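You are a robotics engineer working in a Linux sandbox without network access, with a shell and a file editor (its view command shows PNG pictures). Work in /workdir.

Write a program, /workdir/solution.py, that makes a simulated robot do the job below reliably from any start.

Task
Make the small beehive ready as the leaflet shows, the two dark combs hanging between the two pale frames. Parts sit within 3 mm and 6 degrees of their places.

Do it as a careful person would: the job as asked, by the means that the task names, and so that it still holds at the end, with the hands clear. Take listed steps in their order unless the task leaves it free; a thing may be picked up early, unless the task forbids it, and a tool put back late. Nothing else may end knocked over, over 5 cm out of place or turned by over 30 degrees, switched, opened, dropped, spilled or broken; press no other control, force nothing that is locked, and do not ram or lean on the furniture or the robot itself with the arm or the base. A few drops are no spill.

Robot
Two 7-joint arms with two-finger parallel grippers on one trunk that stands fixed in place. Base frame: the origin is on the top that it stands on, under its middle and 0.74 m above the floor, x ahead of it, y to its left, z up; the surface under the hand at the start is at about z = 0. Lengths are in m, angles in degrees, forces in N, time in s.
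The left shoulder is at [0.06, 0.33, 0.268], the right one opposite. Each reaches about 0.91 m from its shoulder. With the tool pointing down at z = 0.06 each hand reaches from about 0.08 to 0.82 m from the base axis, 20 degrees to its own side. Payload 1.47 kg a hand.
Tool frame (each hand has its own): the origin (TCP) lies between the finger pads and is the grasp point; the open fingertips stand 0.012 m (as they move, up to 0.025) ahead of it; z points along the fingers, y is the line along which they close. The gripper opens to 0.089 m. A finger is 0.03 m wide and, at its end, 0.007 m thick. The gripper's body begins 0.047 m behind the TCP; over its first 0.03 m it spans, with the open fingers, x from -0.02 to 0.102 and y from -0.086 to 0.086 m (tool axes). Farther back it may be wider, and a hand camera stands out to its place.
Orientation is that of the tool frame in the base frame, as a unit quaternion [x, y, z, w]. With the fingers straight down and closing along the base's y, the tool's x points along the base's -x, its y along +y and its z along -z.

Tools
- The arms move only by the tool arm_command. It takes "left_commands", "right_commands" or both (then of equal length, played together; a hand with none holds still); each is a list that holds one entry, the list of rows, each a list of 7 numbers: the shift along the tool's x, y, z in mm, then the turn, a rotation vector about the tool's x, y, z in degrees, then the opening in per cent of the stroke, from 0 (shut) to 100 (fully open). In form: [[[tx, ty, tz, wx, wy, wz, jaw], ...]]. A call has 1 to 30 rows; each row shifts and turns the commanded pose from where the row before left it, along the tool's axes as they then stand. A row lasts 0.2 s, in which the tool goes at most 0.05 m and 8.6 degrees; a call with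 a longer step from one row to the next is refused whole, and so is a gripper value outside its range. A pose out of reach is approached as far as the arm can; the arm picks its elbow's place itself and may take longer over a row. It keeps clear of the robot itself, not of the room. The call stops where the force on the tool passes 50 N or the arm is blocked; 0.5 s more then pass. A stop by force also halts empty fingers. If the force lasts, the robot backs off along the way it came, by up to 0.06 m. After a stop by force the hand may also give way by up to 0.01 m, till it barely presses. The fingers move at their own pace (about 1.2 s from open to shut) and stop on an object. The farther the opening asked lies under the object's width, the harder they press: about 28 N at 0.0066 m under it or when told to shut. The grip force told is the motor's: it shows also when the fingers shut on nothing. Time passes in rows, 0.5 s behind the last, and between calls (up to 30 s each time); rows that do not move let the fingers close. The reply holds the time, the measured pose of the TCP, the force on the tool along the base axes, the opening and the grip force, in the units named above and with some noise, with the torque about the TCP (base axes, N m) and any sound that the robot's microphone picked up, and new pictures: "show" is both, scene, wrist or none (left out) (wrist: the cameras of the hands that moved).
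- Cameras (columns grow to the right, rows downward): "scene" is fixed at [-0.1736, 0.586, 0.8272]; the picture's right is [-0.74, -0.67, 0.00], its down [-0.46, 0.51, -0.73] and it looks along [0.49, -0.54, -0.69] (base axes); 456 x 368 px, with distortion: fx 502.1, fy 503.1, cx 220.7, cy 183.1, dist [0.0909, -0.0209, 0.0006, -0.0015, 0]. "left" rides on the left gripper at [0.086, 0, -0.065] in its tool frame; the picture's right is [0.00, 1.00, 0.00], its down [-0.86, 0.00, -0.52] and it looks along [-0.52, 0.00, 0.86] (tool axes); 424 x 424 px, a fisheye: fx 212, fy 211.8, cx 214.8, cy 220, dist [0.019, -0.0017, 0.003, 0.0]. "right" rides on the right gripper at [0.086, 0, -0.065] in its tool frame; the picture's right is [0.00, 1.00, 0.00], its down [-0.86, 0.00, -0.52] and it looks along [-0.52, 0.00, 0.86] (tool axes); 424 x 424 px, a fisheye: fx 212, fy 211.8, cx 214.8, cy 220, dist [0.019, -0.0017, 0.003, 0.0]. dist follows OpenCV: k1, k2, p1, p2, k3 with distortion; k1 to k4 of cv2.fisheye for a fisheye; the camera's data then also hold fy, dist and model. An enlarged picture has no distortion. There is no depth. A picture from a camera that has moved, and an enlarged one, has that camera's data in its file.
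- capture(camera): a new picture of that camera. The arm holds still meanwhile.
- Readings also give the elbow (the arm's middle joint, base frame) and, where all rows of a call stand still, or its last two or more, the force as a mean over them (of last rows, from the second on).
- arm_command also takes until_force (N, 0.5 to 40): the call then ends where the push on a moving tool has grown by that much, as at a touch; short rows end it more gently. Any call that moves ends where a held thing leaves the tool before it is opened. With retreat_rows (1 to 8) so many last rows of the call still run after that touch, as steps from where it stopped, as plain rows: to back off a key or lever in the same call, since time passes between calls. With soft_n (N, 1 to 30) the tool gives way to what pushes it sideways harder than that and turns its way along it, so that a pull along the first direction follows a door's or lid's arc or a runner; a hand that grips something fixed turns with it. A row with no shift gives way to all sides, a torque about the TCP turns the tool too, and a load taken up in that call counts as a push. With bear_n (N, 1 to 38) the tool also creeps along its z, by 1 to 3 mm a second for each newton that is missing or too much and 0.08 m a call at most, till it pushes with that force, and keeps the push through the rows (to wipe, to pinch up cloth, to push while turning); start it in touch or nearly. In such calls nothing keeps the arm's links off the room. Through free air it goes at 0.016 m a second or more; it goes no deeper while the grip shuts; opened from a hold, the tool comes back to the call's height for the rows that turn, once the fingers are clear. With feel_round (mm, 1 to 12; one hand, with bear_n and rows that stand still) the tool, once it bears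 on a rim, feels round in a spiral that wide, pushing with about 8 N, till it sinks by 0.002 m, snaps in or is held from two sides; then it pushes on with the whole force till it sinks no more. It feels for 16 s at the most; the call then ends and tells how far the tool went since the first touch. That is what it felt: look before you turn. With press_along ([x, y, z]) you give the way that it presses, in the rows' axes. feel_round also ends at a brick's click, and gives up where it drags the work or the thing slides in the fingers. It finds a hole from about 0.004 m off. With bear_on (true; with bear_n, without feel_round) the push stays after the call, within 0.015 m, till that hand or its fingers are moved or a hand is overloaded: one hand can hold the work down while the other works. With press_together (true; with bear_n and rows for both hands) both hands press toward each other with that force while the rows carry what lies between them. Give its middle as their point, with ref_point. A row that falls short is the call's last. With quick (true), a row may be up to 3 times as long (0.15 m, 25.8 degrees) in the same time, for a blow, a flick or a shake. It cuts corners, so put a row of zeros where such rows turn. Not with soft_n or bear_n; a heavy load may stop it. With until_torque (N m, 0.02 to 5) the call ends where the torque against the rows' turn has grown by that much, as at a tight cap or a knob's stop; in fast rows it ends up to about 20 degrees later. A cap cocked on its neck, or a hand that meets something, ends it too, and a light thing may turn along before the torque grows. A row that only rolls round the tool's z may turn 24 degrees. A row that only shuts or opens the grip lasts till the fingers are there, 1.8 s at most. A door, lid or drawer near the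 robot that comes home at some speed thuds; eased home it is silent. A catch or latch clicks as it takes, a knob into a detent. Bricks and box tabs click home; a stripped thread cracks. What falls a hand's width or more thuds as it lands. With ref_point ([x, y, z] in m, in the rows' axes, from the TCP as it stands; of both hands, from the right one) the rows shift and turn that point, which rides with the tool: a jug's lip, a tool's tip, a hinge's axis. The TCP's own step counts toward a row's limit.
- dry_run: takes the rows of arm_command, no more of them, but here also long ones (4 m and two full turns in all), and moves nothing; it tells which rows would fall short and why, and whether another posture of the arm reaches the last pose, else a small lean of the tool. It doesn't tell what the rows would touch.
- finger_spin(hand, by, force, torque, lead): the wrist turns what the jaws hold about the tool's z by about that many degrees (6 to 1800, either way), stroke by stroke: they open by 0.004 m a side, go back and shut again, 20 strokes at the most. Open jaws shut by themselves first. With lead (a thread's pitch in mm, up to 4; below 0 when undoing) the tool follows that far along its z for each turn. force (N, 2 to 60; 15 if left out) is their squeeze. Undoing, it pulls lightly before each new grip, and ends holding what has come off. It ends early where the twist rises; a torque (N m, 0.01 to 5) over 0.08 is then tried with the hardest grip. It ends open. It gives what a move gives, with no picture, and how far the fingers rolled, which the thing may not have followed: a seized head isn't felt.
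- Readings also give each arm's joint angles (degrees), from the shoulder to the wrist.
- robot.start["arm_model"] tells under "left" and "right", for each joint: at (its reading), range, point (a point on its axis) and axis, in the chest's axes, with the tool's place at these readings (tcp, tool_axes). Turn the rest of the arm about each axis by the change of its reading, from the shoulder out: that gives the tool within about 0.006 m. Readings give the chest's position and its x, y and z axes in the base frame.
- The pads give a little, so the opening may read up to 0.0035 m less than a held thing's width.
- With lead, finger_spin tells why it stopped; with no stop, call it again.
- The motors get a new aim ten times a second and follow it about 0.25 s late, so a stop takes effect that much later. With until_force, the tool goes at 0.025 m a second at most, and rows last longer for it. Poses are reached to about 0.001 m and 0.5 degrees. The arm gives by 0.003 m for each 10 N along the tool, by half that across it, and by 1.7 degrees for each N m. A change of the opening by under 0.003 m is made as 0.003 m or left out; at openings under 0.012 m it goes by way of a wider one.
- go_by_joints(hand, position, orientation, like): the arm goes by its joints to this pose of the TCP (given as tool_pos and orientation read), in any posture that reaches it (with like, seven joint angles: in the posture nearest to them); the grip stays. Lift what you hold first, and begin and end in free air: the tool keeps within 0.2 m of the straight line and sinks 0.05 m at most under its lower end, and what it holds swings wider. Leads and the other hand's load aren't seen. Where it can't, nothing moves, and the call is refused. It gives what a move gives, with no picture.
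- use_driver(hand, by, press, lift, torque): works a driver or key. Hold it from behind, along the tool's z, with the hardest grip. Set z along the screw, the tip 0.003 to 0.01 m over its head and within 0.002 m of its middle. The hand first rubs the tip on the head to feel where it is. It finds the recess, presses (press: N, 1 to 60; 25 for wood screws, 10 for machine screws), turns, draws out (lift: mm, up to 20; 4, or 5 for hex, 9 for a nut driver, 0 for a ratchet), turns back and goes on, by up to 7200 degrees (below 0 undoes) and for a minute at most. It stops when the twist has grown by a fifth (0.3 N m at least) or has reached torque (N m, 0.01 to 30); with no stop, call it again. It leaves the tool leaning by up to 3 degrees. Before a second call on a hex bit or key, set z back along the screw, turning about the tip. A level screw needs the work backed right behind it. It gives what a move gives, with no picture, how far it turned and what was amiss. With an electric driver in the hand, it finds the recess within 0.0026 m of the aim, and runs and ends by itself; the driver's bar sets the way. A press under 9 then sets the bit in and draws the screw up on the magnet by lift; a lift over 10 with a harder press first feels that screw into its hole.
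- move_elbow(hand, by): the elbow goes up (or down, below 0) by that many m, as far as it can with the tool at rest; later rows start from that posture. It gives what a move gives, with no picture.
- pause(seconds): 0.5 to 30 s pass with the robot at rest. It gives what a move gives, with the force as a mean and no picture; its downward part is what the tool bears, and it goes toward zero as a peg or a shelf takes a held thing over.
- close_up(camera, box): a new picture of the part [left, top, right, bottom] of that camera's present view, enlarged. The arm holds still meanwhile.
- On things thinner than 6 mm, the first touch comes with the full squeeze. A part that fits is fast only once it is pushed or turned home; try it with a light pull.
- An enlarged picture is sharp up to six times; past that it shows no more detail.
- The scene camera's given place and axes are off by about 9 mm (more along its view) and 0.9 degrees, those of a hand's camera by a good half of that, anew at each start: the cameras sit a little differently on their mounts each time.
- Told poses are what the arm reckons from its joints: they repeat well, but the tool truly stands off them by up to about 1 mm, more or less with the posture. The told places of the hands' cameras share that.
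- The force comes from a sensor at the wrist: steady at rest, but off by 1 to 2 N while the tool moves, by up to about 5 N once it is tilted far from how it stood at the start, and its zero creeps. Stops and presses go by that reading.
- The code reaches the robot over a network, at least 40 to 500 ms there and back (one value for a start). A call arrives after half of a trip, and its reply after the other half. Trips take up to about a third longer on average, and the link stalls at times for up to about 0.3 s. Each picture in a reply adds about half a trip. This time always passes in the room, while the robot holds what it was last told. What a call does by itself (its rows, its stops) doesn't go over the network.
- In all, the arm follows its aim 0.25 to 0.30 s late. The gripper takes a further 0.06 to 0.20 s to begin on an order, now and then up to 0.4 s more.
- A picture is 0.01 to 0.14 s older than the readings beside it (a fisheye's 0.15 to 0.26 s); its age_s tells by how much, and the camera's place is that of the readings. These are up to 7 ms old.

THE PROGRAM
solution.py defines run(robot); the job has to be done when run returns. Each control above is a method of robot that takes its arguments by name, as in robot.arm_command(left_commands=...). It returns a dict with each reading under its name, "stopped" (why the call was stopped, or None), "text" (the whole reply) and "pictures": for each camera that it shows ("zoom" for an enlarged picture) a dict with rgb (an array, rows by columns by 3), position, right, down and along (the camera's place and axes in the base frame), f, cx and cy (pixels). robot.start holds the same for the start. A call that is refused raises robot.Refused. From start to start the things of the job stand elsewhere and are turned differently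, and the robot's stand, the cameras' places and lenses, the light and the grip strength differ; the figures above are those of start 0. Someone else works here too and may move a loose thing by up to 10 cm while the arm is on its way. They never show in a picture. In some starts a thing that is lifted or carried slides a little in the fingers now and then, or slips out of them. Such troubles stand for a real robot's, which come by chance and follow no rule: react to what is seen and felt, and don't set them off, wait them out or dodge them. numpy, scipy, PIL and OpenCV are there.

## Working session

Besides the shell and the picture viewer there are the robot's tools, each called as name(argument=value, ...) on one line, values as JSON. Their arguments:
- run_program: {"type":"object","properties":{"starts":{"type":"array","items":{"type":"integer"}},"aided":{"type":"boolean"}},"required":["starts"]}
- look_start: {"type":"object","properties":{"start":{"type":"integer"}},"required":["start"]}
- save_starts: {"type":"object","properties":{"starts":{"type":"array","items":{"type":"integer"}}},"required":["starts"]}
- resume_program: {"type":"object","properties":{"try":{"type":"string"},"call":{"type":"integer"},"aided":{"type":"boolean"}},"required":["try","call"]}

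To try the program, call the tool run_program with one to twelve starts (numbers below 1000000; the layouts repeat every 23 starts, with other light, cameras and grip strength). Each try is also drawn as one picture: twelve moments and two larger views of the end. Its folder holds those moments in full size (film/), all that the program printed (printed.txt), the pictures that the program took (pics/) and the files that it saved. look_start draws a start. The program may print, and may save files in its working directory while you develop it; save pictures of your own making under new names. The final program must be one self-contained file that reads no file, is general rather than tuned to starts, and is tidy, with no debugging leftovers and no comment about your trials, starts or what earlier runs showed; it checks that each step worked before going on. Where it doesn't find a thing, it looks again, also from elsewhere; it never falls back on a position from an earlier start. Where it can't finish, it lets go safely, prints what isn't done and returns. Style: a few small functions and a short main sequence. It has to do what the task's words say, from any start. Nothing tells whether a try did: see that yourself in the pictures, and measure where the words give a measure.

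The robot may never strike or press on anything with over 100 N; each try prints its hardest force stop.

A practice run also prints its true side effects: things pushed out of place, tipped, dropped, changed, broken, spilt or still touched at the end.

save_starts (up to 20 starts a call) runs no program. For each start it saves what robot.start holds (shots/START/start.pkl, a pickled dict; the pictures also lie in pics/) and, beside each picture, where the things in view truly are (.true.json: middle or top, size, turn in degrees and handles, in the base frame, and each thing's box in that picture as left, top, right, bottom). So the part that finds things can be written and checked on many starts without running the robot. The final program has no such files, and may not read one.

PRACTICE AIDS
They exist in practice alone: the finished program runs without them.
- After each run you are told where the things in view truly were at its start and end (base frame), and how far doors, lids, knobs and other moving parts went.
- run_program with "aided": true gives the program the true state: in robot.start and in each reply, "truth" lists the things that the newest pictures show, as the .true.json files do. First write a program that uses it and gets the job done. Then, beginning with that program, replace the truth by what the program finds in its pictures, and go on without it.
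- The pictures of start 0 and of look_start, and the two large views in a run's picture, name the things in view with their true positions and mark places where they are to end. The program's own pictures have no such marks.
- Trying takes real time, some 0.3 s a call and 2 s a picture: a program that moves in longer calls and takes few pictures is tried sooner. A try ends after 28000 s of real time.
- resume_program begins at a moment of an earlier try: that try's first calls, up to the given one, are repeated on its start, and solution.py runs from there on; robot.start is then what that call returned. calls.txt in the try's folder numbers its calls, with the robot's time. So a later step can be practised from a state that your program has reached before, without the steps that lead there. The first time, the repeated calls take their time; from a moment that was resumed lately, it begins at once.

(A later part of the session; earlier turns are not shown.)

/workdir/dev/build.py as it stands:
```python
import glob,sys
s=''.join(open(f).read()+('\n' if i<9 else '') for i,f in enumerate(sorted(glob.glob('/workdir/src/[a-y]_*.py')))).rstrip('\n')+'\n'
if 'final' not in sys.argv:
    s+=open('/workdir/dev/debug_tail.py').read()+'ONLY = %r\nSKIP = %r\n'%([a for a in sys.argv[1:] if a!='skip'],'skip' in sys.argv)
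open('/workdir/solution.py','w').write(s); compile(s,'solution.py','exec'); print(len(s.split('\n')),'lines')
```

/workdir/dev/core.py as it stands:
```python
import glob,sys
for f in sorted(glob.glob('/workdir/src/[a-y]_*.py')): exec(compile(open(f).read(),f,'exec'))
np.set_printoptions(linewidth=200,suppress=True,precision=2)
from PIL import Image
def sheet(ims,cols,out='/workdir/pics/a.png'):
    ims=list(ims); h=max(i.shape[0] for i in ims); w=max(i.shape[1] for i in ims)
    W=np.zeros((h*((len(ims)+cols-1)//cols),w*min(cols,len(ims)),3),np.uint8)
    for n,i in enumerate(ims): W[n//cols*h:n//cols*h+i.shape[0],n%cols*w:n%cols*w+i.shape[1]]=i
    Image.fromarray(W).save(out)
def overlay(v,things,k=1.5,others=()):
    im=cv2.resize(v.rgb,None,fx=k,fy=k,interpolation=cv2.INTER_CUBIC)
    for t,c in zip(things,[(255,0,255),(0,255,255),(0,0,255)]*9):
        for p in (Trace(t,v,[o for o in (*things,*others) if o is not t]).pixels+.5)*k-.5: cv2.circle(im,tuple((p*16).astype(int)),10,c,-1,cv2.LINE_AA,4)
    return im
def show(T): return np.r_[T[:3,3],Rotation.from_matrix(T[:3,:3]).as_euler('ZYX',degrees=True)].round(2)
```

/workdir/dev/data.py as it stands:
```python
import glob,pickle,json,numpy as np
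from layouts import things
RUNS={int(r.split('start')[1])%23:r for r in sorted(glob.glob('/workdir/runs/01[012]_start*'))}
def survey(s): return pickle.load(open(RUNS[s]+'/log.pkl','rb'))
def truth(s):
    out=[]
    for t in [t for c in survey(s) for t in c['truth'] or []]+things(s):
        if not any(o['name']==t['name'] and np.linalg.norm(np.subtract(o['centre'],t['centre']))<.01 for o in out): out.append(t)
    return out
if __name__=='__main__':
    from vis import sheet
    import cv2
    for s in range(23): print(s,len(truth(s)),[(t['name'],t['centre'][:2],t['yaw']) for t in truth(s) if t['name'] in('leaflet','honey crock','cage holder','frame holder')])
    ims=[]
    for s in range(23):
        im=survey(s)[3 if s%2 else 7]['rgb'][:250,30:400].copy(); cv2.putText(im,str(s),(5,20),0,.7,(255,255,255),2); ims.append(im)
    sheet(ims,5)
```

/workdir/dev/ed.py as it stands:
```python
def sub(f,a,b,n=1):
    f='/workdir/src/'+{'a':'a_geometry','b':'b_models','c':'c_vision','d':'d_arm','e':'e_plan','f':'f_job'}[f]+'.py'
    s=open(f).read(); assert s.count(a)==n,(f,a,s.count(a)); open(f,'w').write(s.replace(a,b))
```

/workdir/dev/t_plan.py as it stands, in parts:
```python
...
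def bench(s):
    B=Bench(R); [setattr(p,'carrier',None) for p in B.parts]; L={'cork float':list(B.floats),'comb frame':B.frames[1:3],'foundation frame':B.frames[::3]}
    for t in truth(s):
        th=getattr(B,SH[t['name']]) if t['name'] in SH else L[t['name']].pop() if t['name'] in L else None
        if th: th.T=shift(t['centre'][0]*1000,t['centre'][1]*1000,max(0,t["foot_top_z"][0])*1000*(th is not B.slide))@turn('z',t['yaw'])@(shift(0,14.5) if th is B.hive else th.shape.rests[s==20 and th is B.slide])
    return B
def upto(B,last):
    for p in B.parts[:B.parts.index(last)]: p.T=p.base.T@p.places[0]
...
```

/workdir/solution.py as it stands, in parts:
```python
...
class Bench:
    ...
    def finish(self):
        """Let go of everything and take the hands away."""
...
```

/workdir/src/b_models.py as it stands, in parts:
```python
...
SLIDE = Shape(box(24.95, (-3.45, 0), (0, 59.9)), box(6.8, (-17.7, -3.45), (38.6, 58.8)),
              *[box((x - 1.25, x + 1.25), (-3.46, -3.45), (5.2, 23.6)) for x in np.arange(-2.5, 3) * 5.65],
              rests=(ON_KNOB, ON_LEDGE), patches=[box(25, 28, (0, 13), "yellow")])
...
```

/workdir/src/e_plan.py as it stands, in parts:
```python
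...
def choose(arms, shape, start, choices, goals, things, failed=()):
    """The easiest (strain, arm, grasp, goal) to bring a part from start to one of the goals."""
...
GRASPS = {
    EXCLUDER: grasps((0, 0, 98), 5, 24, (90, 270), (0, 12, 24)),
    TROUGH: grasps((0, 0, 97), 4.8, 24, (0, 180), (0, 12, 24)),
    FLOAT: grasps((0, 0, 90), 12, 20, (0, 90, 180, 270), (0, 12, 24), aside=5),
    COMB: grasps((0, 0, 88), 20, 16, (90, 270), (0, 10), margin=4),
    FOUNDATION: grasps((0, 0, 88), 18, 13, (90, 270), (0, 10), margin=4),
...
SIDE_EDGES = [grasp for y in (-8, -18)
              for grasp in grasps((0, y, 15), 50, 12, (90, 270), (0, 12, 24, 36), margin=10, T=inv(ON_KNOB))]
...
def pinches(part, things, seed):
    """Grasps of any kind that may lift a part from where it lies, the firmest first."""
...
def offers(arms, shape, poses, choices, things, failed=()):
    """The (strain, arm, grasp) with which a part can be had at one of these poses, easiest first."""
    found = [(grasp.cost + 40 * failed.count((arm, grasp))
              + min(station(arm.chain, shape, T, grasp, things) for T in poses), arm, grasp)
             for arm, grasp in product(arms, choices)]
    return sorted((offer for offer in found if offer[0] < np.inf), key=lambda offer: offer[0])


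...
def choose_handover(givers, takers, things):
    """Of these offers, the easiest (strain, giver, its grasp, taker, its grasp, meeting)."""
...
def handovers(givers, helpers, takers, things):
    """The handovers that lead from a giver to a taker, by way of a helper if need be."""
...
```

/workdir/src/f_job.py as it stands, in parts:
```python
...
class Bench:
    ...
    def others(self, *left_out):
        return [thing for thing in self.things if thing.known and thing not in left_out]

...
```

```bash
cd /workdir/dev; cat t_plan.py | head -50; cat ../src/e_plan*; diff ../old/src_035/d_arm* ../src/d_arm*
```

```text
from core import *
from data import truth
import pickle,time,sys
st=pickle.load(open('/workdir/shots/0/start.pkl','rb'))
class R: start=st
SH={'hive box':'hive','frame holder':'holder','hive roof':'roof','crown board':'crown','leaflet':'leaflet','feeder trough':'trough','entrance slide':'slide','queen cage':'cage','feed bung':'bung','cage holder':'cage_stand','queen excluder':'excluder'}
def bench(s):
    B=Bench(R); [setattr(p,'carrier',None) for p in B.parts]; L={'cork float':list(B.floats),'comb frame':B.frames[1:3],'foundation frame':B.frames[::3]}
    for t in truth(s):
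        th=getattr(B,SH[t['name']]) if t['name'] in SH else L[t['name']].pop() if t['name'] in L else None
        if th: th.T=shift(t['centre'][0]*1000,t['centre'][1]*1000,max(0,t["foot_top_z"][0])*1000*(th is not B.slide))@turn('z',t['yaw'])@(shift(0,14.5) if th is B.hive else th.shape.rests[s==20 and th is B.slide])
    return B
def upto(B,last):
    for p in B.parts[:B.parts.index(last)]: p.T=p.base.T@p.places[0]
if __name__=='__main__':
  for s in map(int,sys.argv[1:] or range(23)):
    B=bench(s); upto(B,B.slide); t0=time.time()
    c,g,e,a,k,T=choose_handover(B.arms,B.slide.T,B.hive.T@B.slide.places[0],B.others(B.slide))
    print(s,round(c,1) ,*((g.name,SIDE_EDGES.index(e),e.cost,GRASPS[SLIDE].index(k),show(T)) if g else ()),round(time.time()-t0,1),flush=True)

# ---------------------------------------------------------------- planning

CARRY = 155     # whatever travels keeps above this height
HIGH = np.radians([-25, 0, 105, 0, 100])    # the middle joints in a high posture, tool down


def down(yaw, lean=0):
    """The tool pointing down; a positive lean puts its camera on the upper side."""
    return turn("z", yaw) @ turn("y", 180 + lean)


class Grasp:
    """The tool's pose on a part, given by where the middle of the fingertips lies."""

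    def __init__(self, tips, width, cost=0, margin=6):
        self.T, self.width, self.cost = tips @ shift(z=-fingertip(width)), width, cost
        self.gap = max(14, round(width + margin))


def grasps(top, width, depth, yaws, leans, aside=0, margin=8, cost=0, T=np.eye(4)):
    """Grasps from above whose lowest corner reaches that deep under the point top."""
    return [Grasp(T @ shift(*top) @ shift(z=(15 - aside) * abs(np.sin(np.radians(lean))) - depth)
                  @ down(yaw, lean) @ shift(x=aside * np.sign(lean)), width, cost + max(lean, -1.5 * lean), margin)
            for yaw in yaws for lean in sorted({*leans, *np.negative(leans)})]


def room(mover, things):
    """The least distance from a thing to the table and to other things."""
    points = mover.points
    least = points[:, 2].min()
    for thing in things:
        near = points[thing.distance_to_box(points) < 30]
        if len(near):
            theirs = thing.points[mover.distance_to_box(thing.points) < 30]
            least = min(least, thing.distance(near).min(), mover.distance(theirs).min(initial=30))
    return least


def hand_at(T, gap):
    return Thing("fingers", fingers_shape(round(gap)), T), Thing("wrist", WRIST, T)


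def lowest(*things):
    return min(thing.points[:, 2].min() for thing in things)


def backed(T, gap):
    """The pose drawn back along the tool till the hand is over everything."""
    return T @ shift(z=-max(60, (CARRY - lowest(*hand_at(T, gap))) / max(0.25, -T[2, 2])))


def lifted(T, grasp, shape):
    """The pose raised till the hand and its load are over everything."""
    load = Thing("load", shape, T @ inv(grasp))
    return shift(z=max(25, CARRY - lowest(load, *hand_at(T, 20)))) @ T


def posture(chain, poses, bend=0.6):
    """The easiest (effort, last angles) with which the arm passes through these poses, bent at least so far."""
    best = np.inf, None
    for angles in chain.seeds(poses[0]):
        least = worst = 90 * (angles[5] < 0)
        for T in poses:
            angles = chain.solve(T, angles) if worst < best[0] else None
            if angles is None or angles[3] < bend or (gap := chain.camera_gap(angles)) < 105:
                break
            elbow, roll = np.degrees(angles[[3, 6]])
            worst = max(worst, least + max(elbow - 160, 140 - 2 * elbow, 0) + max(abs(roll) - 140, 0) / 3
                        + 2 * max(130 - gap, 0))
        else:
            best = min(best, (worst, angles), key=lambda way: way[0])
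    return best


def strain(chain, poses, gap, things):
    """How awkward it is to pass through these poses; infinite where the arm can't."""
    effort, angles = posture(chain, poses, 0.95)
    if angles is None:
        return np.inf
    fingers, wrist = (min(room(part, [*things, chain.neighbour]) for part in parts)
                      for parts in zip(*[hand_at(T, gap) for T in poses]))
    if fingers < -1 or wrist < 4:
        return np.inf
    return effort + 3 * max(0, 8 - fingers) + 1.5 * max(0, 30 - wrist) + 5 * max(0, 16 - wrist)


def approach(shape, T, grasp):
    """The tool's poses round a part at T: gripping, near, with the part lifted, and drawn back."""
    tool = T @ grasp.T
    return tool, tool @ shift(z=-50), lifted(tool, grasp.T, shape), backed(tool, grasp.gap)


def station(chain, shape, T, grasp, things):
    """The strain of taking up or setting down a part at T."""
    if (T @ grasp.T)[2, 2] > -0.25 or room(hand_at(T @ grasp.T, grasp.width)[0], things) < -1:
        return np.inf
    return strain(chain, approach(shape, T, grasp), grasp.gap, things)


def choose(arms, shape, start, choices, goals, things, failed=()):
    """The easiest (strain, arm, grasp, goal) to bring a part from start to one of the goals."""
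    best = np.inf, None, None, None
    for grasp, arm in product(sorted(choices, key=lambda g: g.cost), arms):
        cost = grasp.cost + 40 * failed.count((arm, grasp))
        if cost < best[0]:
            cost += station(arm.chain, shape, start, grasp, things)
        for goal in goals if cost < best[0] else ():
            total = cost + station(arm.chain, shape, goal, grasp, things)
            if total < best[0]:
                best = total, arm, grasp, goal
    return best


def free_spots(shape, T, things):
    """Poses on the bare table for a part that is tilted as in T, those between the arms first."""
    rest = shift(*-apply(T, shape.middle)[:2], -apply(T, shape.points)[:, 2].min()) @ T
    places = sorted(product(range(220, 521, 30), range(-420, 421, 30), [0]),
                    key=lambda place: norm(np.subtract(place, (380, 0, 0))))
    gaps = np.min([thing.distance_to_box(places) for thing in things], axis=0)
    return [shift(*place) @ turn("z", yaw) @ rest
            for place in np.array(places)[gaps > shape.radius + 20][:24:3] for yaw in range(0, 360, 90)]


def leeway(arm, angles, things):
    return min(room(mover, things) for mover in arm.movers(arm.chain.forward(angles)[0]))


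def clear(arm, start, end, things, margin):
    """Whether the hand and its load keep high and free while the joints go from start to end."""
    floor = min(CARRY, lowest(*arm.movers(arm.T))) - 15
    for angles in np.linspace(start, end, 3 + int(abs(end - start).max() / 0.1))[1:-1]:
        movers = arm.movers(arm.chain.forward(angles)[0])
        if (lowest(*movers) < floor or leeway(arm, angles, things) < margin
                or room(movers[1], [arm.chain.neighbour]) < 0):
            return False
    return True


def route(arm, poses, things):
    """Joint angles that lead to the last pose, in a posture that suits them all."""
    end = posture(arm.chain, poses)[1]
    if end is None:
        raise Refusal(f"the {arm.name} arm can't reach there")
    ends = arm.angles, end
    raised = [arm.chain.solve(shift(z=90) @ arm.chain.forward(angles)[0], angles) for angles in ends]
    high = [np.r_[angles[0], HIGH, angles[6]] for angles in ends]
    margins = 12, max(2, min(leeway(arm, angles, things) for angles in ends) - 5)
    for margin, stops in product(margins, ([], raised[:1], raised[1:], raised, high[:1], high[1:], high,
                                           [raised[0], *high], [*high, raised[1]], [raised[0], *high, raised[1]])):
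        if all(angles is not None for angles in stops) and all(
                clear(arm, a, b, things, margin) for a, b in zip([arm.angles, *stops], [*stops, end])):
            return [*stops, end]
    raise Refusal(f"the {arm.name} arm has no free way")


ALL_ROUND = range(0, 360, 30)
GRASPS = {
    EXCLUDER: grasps((0, 0, 98), 5, 24, (90, 270), (0, 12, 24)),
    TROUGH: grasps((0, 0, 97), 4.8, 24, (0, 180), (0, 12, 24)),
    FLOAT: grasps((0, 0, 90), 12, 20, (0, 90, 180, 270), (0, 12, 24), aside=5),
    COMB: grasps((0, 0, 88), 20, 16, (90, 270), (0, 10), margin=4),
    FOUNDATION: grasps((0, 0, 88), 18, 13, (90, 270), (0, 10), margin=4),
    CROWN: grasps((16.8, 0, 22.5), 15.5, 13, (90, 270), (0, 12, 24)),
    BUNG: grasps((0, 0, 20.5), 36, 12, ALL_ROUND, (0, 12, 24, 32), aside=7),
    CAGE: grasps((0, 0, 54), 24, 14, ALL_ROUND, (0, 12, 24, 32), aside=7),
    ROOF: grasps((0, 0, 57), 19, 17, (0, 180), (0, 12, 24)),
    SLIDE: [Grasp(shift(0, -22, 44) @ turn("x", lean) @ down(yaw), 14, abs(lean - 10) + (yaw == 270) * 40)
            for lean in (0, 10, 20, 30) for yaw in (90, 270)],
}
SIDE_EDGES = [grasp for y in (-8, -18)
              for grasp in grasps((0, y, 15), 50, 12, (90, 270), (0, 12, 24, 36), margin=10, T=inv(ON_KNOB))]
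PAD = np.array([(x, 0, -z) for x in range(-12, 13, 3) for z in range(2, 27, 3)])
LEANS = 0, 0, 8, -8, 18, -18, 30, -30, 45, -45


def pinches(part, things, seed):
    """Grasps of any kind that may lift a part from where it lies, the firmest first."""
    random, shape, found = np.random.default_rng(seed), part.shape, {}
    solids = [solid for solid in shape.solids if min(*np.ptp(solid[0], axis=0), np.ptp(solid[1])) > 2]
    for outline, heights, *_ in islice(cycle(solids), 12000):
        corners = np.array([(*corner, z) for corner in outline for z in heights])
        side = np.diff(outline, axis=0, append=outline[:1])[random.integers(len(outline))]
        y = np.r_[-side[1], side[0], 0] / norm(side) if random.random() < 0.7 else np.r_[0, 0, random.choice(SIDES)]
        width, x = np.ptp(corners @ y), np.cross(y, -part.T[2, :3])
        if width > 70 or norm(x) < 0.5:
            continue
        spot, lean, margin = random.uniform(corners.min(0), corners.max(0)), *map(random.choice, (LEANS, (6, 10)))
        x /= norm(x)
        tips = (pose(spot + y * ((corners.mean(0) - spot) @ y), np.c_[x, y, np.cross(x, y)])
                @ turn("y", lean) @ shift(*random.uniform((-10, 0, 0), (10, 0, 12))))
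        pads = [apply(tips, PAD + (0, s * (width / 2 - 0.6), 0)) for s in SIDES]
        touch = PAD[np.maximum(*map(shape.distance, pads)) < 0]
        if len(touch) > 3:
            lever = norm(apply(tips, touch.mean(0)) - shape.skin.mean(0)) / (2 + norm(touch.std(0)))
            slant = 1 - norm(np.cross(y, part.T[2, :3]))
            cost = 30 + 4 * lever + 200 / len(touch) + abs(lean) / 2 + 60 * slant - 2 * margin
            found.setdefault((*y.round(1), lean), []).append(Grasp(tips, width, cost, margin))

    def free(grasp):
        wide, shut = (hand_at(part.T @ grasp.T, gap)[0] for gap in (grasp.gap, grasp.width + 1))
        return room(wide, [part, *things]) > 1.5 and room(shut, things) > 1 and room(shut, [part]) > -0.7

    return [grasp for kind in found.values()
            for grasp in islice(filter(free, sorted(kind, key=lambda grasp: grasp.cost)), 4)]


def offers(arms, shape, poses, choices, things, failed=()):
    """The (strain, arm, grasp) with which a part can be had at one of these poses, easiest first."""
    found = [(grasp.cost + 40 * failed.count((arm, grasp))
              + min(station(arm.chain, shape, T, grasp, things) for T in poses), arm, grasp)
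             for arm, grasp in product(arms, choices)]
    return sorted((offer for offer in found if offer[0] < np.inf), key=lambda offer: offer[0])


def meeting(giver, held, taker, grasp, things):
    """The easiest (strain, pose of the part) at which one hand can take it from the other."""
    across = giver.side * (grasp.T - held.T)[:3, 2]
    ahead = np.cross(across, (held.T + grasp.T)[:3, :3] @ (0.05, 0, -1))
    axes = np.array([ahead, across, np.cross(ahead, across)])
    upright = pose(axes=axes / norm(axes, axis=1)[:, None]) @ pose(-(held.T + grasp.T)[:3, 3] / 2)
    best = np.inf, None
    for x, yaw, tilt in product((380, 320), (0, -30, 30), (0, -20, 20)):
        T = shift(x, 0, 280) @ turn("z", yaw) @ turn("x", tilt) @ upright
        cost = 0
        for arm, own, other in ((giver, held, grasp), (taker, grasp, held)):
            if cost < best[0]:
                cost += strain(arm.chain, (T @ own.T, T @ own.T @ shift(z=-80)), own.gap,
                               [*things, *hand_at(T @ other.T, other.width)])
        if cost < best[0]:
            best = cost, T
    return best


def apart(held, grasp):
    """Whether two hands have room on one part."""
    fingers, wrist = hand_at(shift(z=999) @ grasp.T, grasp.gap)
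    other = hand_at(shift(z=999) @ held.T, held.gap)
    return room(fingers, other) > 0 and room(wrist, other) > 4


def choose_handover(givers, takers, things):
    """Of these offers, the easiest (strain, giver, its grasp, taker, its grasp, meeting)."""
    best = np.inf, None, None, None, None, None
    pairs = sorted(((a[0] + b[0], *a[1:], *b[1:]) for a, b in product(givers, takers) if a[1] is not b[1]),
                   key=lambda pair: pair[0])
    for cost, *hands in islice((pair for pair in pairs if apart(pair[2], pair[4])), 40):
        if cost + 15 < best[0]:
            more, T = meeting(*hands, things)
            if cost + more < best[0]:
                best = cost + more, *hands, T
    return best


def handovers(givers, helpers, takers, things):
    """The handovers that lead from a giver to a taker, by way of a helper if need be."""
    for chain in ([givers, takers], *[[givers, [helper], takers] for helper in helpers]):
        plans = [choose_handover(*pair, things) for pair in zip(chain, chain[1:])]
        if all(plan[0] < np.inf for plan in plans):
            return [plan[1:] for plan in plans]
    return []


def shoves(part, way, things):
    """The (cost, tool pose) of shut fingers on the table just behind a part, to push it this way."""
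    unit = way / norm(way)
    behind = part.middle * (1, 1, 0) - unit * ((part.middle - part.points) @ unit).max() + (0, 0, 3)
    for lean, towards, yaw in product((0, 15, 30, 40), ALL_ROUND, ALL_ROUND):
        if lean or not towards:
            T = turn("z", towards) @ turn("x", lean) @ down(yaw)
            points = hand_at(T, 0)[0].points
            low = points[points[:, 2] < points[:, 2].min() + 3].mean(0)
            starts = (pose(behind - low - unit * gap) for gap in (10, 20, 30, 40))
            start = next((start for start in starts if part.distance(apply(start, points)).min() > 3), None)
            if start is not None and room(hand_at(start @ T, 0)[0], things) > 0:
                yield lean, start @ T


def choose_push(arms, part, things):
    """The easiest (strain, arm, tool pose, way) to push a part to where it has more room."""
    ways = [length * turn("z", yaw)[:3, 0] for yaw in range(0, 360, 15) for length in (70, 120)]
    ends = part.middle + ways
    gaps = [thing.distance_to_box(ends) for thing in things if thing.shape is not STAND]
    gaps += [norm((ends - arm.chain.shoulder)[:, :2], axis=1) - 170 for arm in arms]
    crowding = 100 - np.min([*gaps, 250 - abs(ends[:, 0] - 350)], axis=0).clip(max=100)
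    best, least = (np.inf, None, None, None), min(room(part, things), 0) - 1
    for base, way in sorted(zip(3 * crowding, ways), key=lambda option: option[0]):
        steps = pose(np.linspace(0 * way, way, 9))
        if base + 50 < best[0] and all(room(Thing("", part.shape, step @ part.T), things) > least for step in steps):
            for (cost, T), arm in product(shoves(part, way, things), arms):
                if base + cost + 15 < best[0]:
                    path = backed(T, 0), *steps[::2] @ T, backed(steps[-1] @ T, 0)
                    cost += base + strain(arm.chain, path, 0, things)
                    best = min(best, (cost, arm, T, way), key=lambda option: option[0])
    return best
44a45,49
>     def camera_gap(self, angles):
>         """How far the hand's camera is from the middle of the upper arm."""
>         T, points, _ = self.forward(angles)
>         return norm(np.linspace(*points[1:3], 15) - apply(T, (100, 0, -90)), axis=1).min()
> 
119c124
<         free = self.move(goal)
---
>         free = self.move(goal, until_force=5)
128,129c133,136
<         if not free or norm(between(self.T, goal)) > 4:
<             raise Trouble(f"the {self.name} arm did not reach its place")
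---
>         if not free:
>             raise Trouble(f"the {self.name} arm met something")
>         if norm(between(self.T, goal)) > 4:
>             raise Refusal(f"the {self.name} arm did not reach its place")
```

```bash
cd /workdir/dev; cat > t_all3.py <<'E'
from t_plan import *
import core
for s in ([6,21],[7,22])[int(sys.argv[1])]:
  for lim in (0,1):
    B=bench(s); upto(B,B.slide); p=B.slide
    if not lim:
        for a in B.arms: a.chain.camera_gap=lambda ang:999
    things=B.others(p); t0=time.time()
    c,arm,g,_=choose(B.arms,p.shape,p.T,GRASPS[p.shape],p.goals,things)
    holds=SIDE_EDGES+pinches(p,things,0)
    gi=offers(B.arms,SLIDE,[p.T],holds,things); ta=offers(B.arms,SLIDE,p.goals,GRASPS[SLIDE],things)
    h=choose_handover(gi,ta,things)[0]
    helpers=sorted([(grasp.cost, arm, grasp) for grasp, arm in product(SIDE_EDGES, B.arms)],key=lambda o:o[0])
    pl=handovers(gi,helpers,ta,things)
    print(s,lim,c,h,'givers',[(round(c),a.name) for c,a,_ in gi[:40:8]],'takers',[(round(c),a.name) for c,a,_ in ta],[(q[0].name,q[2].name) for q in pl],round(time.time()-t0),flush=True)
E
./two t_all3.py
```

```text
21 0 inf inf givers [(10, 'left'), (37, 'left'), (48, 'left'), (56, 'left'), (65, 'left')] takers [(13, 'left'), (16, 'left'), (41, 'left'), (50, 'left'), (56, 'left'), (60, 'left')] [] 20
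21 1 inf inf givers [(10, 'left'), (37, 'left'), (48, 'left'), (56, 'left'), (65, 'left')] takers [(13, 'left'), (16, 'left'), (41, 'left'), (50, 'left'), (56, 'left'), (60, 'left')] [] 18
22 0 inf inf givers [] takers [(113, 'right'), (120, 'left'), (143, 'left'), (146, 'left'), (149, 'left')] [] 27
22 1 inf inf givers [] takers [(113, 'right'), (136, 'left'), (146, 'left'), (149, 'left'), (188, 'left')] [] 25
6 0 inf inf givers [] takers [(29, 'right'), (69, 'right'), (70, 'right'), (91, 'left'), (103, 'left'), (106, 'left'), (110, 'right'), (114, 'left'), (131, 'left'), (144, 'left'), (146, 'left'), (157, 'left')] [] 29
6 1 inf inf givers [] takers [(29, 'right'), (69, 'right'), (70, 'right'), (91, 'left'), (103, 'left'), (106, 'left'), (110, 'right'), (114, 'left'), (131, 'left'), (144, 'left'), (146, 'left'), (157, 'left')] [] 29
7 0 inf inf givers [] takers [(23, 'left'), (24, 'left'), (50, 'left'), (58, 'left'), (61, 'left'), (63, 'left'), (72, 'left'), (97, 'left')] [] 26
7 1 inf inf givers [] takers [(23, 'left'), (24, 'left'), (50, 'left'), (58, 'left'), (61, 'left'), (63, 'left'), (72, 'left'), (97, 'left')] [] 26
```

```bash
cd /workdir/dev; cat > /tmp/e.py <<'E'
from ed import sub
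sub('f', '''        print(f"Stopped: {trouble}. Not done:", ", ".join(part.name for part in waiting))
    bench.finish()''', '''        print(f"Stopped: {trouble}. Not done:", ", ".join(part.name for part in waiting))
    finally:
        bench.finish()''')
E
./py /tmp/e.py; mkdir -p ../old/src_036; cp ../src/* ../old/src_036/ 2>/dev/null; python3 build.py; cat drop4_tail.py >> ../solution.py; cat debug_tail.py; python3 -c "import ast;ast.parse(open('../solution.py').read())"
```

```text
1849 lines


# ================================================================ development logging
import pickle, time, traceback, sys
np.set_printoptions(linewidth=200, suppress=True, precision=1)
_L = dict(views=[], fits=[], lines=[]); _S = dict(clock=0, bench=None, truth=None, depth=0)
def _show(T): return np.r_[T[:3, 3], Rotation.from_matrix(T[:3, :3]).as_euler('ZYX', degrees=True)].round(1)
def _say(*a): _L['lines'].append('%6.1f ' % _S['clock'] + ' '.join(map(str, a)))
_NM = {'pale frame': 'foundation frame', 'comb': 'comb frame', 'float': 'cork float', 'roof': 'hive roof'}
def _watch(arm, truth):
    p = arm.load
    if not p: _S[arm.name] = None; return
    tr = [t for t in truth if t['name'] == _NM.get(p.name, p.name)]
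    if not tr: return
    t = min(tr, key=lambda t: norm(np.multiply(t['centre'], 1000) - p.middle)); c = apply(inv(arm.T), np.multiply(t['centre'], 1000))
    old = _S.get(arm.name)
    if old is None or old[0] is not p or norm(c - old[1]) > 2.2:
        _S[arm.name] = p, c
        if old and old[0] is p: _say('SLIP', p.name, 'by', c - old[1], 'tilt', t['tilt'], 'dyaw %.0f' % wrap(t['yaw'] - _show(p.T)[3], min(p.shape.period, 180)), 'z %.0f' % (1000 * t['centre'][2]))
_call = Arm.call
def _call2(self, control, **kw):
    load, self.load = self.load, None
    try: r = _call(self, control, **kw)
    finally: self.load = load
    _S['clock'] = r['clock']
    if r.get('truth'): _S['truth'] = r['truth']; _watch(self, r['truth'])
    if control in ('arm_command', 'go_by_joints'):
        rows = kw.get(self.name + '_commands', [[]])[0]
        sound = [l for l in r['text'].split('\n') if 'sound' in l.lower() or 'heard' in l.lower()]
        _say('   ', self.name[0], control[:2], len(rows), kw.get('until_force', ''), _show(self.T), 'gap %.1f' % self.gap, 'F', np.array(r[self.name + '_contact_force']),
             np.degrees(self.angles).round().astype(int) if control[0] == 'g' else '', 'STOP ' + r['stopped'].replace('the force on the tool changed by as much as was asked', 'touch').replace('stopped in ', '').split(';')[0] if r['stopped'] else '', *sound)
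    if self.load and self.gap < self.grasp.width / 2: raise Trouble("it slipped out of the fingers")
    return r
Arm.call = _call2
_vinit = View.__init__
def _vinit2(self, picture, camera, hand):
    _vinit(self, picture, camera, hand); self.n = len(_L['views'])
    p = dict(picture); p['rgb'] = cv2.imencode('.png', np.ascontiguousarray(p['rgb']))[1]
    arm = next((a for a in (_S['bench'].arms if _S['bench'] else []) if a.camera is camera), None)
    _L['views'].append(dict(picture=p, T=hand.T, gap=arm.gap if arm else 89, arm=arm and arm.name, clock=_S['clock'], truth=_S['truth']))
View.__init__ = _vinit2
_names = {id(v): k for k, v in list(globals().items()) if isinstance(v, Shape)}
_fit = fit
def fit(thing, views, spread, others=(), axes=None, effort=60, camera=None):
    T0 = thing.T; m0 = [v.camera.mount for v in views]
    q = _fit(thing, views, spread, others, axes, effort, camera)
    if not _S['depth']:
        A = shift(*apply(T0, thing.shape.middle)) if axes is None else axes
        _say('fit#%d%s' % (len(_L['fits']), '*' if effort else ''), thing.name, [v.n for v in views], 'share %.2f' % q, 'd', between(A, thing.T @ inv(T0) @ A), 'at', _show(thing.T),
             between(np.eye(4), camera.mount).round(2) if camera else '')
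        _L['fits'].append(dict(name=thing.name, shape=_names.get(id(thing.shape), 'HOLDER'), T0=T0, T=thing.T, views=[v.n for v in views], spread=spread, axes=axes, effort=effort, told=[(v.told, v.hand.T) for v in views], share=q, m0=m0,
            mounts=[v.camera.mount for v in views], tables=[v.camera.table for v in views], others=[(o.name, _names.get(id(o.shape)), o.T) for o in others if o is not thing]))
    return q
_find = find
def find(thing, views, *a, **k):
    _S['depth'] += 1; t = time.process_time()
    try: q = _find(thing, views, *a, **k)
    finally: _S['depth'] -= 1
    _say('find', thing.name, 'share %.2f' % q, None if thing.local is None else _show(thing.T), '%.1fs' % (time.process_time() - t)); return q
_hunt = hunt
def hunt(shape, views, known, centre, reach):
    _S['depth'] += 1; t = time.process_time()
    try: q, T = _hunt(shape, views, known, centre, reach); thing = Thing(_S['part'], shape, T)
    finally: _S['depth'] -= 1
    tr = [x for v in views for x in _L['views'][v.n]['truth'] or [] if x['name'] == _NM.get(thing.name, thing.name)]
    x = min(tr, key=lambda x: norm(np.multiply(x['centre'], 1000) - centre)) if tr else None
    _say('hunt fit#%d' % len(_L['fits']), thing.name, [v.n for v in views], 'near', centre.round(), 'score %.2f' % q, thing.known and (thing.middle.round(), 'tilt %.0f' % np.degrees(np.arccos(thing.T[2, 2]))), 'true', x and (x['centre'], x['tilt']))
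    _L['fits'].append(dict(name=thing.name, shape=_names[id(thing.shape)], T=thing.T, views=[v.n for v in views], centre=centre, reach=reach, share=q,
        mounts=[v.camera.mount for v in views], tables=[v.camera.table for v in views], others=[(o.name, _names.get(id(o.shape)), o.T) for o in known]))
    return q, T
def _trace(name):
    f = getattr(Bench, name)
    def g(self, *a):
        _say('--', name, *['%s(w%.0f c%.0f)' % ('grasp' if x in GRASPS[a[1].shape if name == 'pick' else a[0].shape] else 'side' if x in SIDE_EDGES else 'pinch', x.width, x.cost) if isinstance(x, Grasp) else getattr(x, 'name', '') for x in a]); return f(self, *a)
    setattr(Bench, name, g)
for _n in ('hand_over', 'relay', 'push', 'pick', 'put_aside'): _trace(_n)
_tinit = Trouble.__init__
def _tinit2(self, *a): _tinit(self, *a); _say('TROUBLE', *a)
Trouble.__init__ = _tinit2
_binit = Bench.__init__
def _binit2(self, robot):
    _binit(self, robot); _S['bench'] = self
    if ONLY: self.parts = [p for p in self.parts if p.name.split()[-1] in ONLY]
Bench.__init__ = _binit2
_install = Bench.install
def _install2(self, part):
    _S['part'] = part.name; _say('=====', part.name, None if part.local is None else _show(part.T))
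    try: _install(self, part)
    except Trouble:
        if part is self.slide and not any(a.load for a in self.arms) and SKIP: return
        raise
    e = min((between(p, inv(part.base.T) @ part.T) for p in part.places), key=lambda e: abs(e[5])); _say('done', part.name, e)
Bench.install = _install2
_run = run
class _Spy:
    def __init__(s, robot): s.r = robot
    def __getattr__(s, k):
        f = getattr(s.r, k)
        if k not in ('capture', 'close_up'): return f
        def g(**kw):
            r = f(**kw); _S['truth'] = r.get('truth'); return r
        return g
def run(robot):
    try: _run(_Spy(robot))
    except Exception as e:
        _say(traceback.format_exc() if not isinstance(e, Trouble) else ''); print('ENDED', repr(e), traceback.format_exc().split('\n')[-5:-2] if not isinstance(e, Trouble) else '')
    finally:
        pickle.dump(_L, open('log.pkl', 'wb')); open('log.txt', 'w').write('\n'.join(_L['lines']) + '\n')
```

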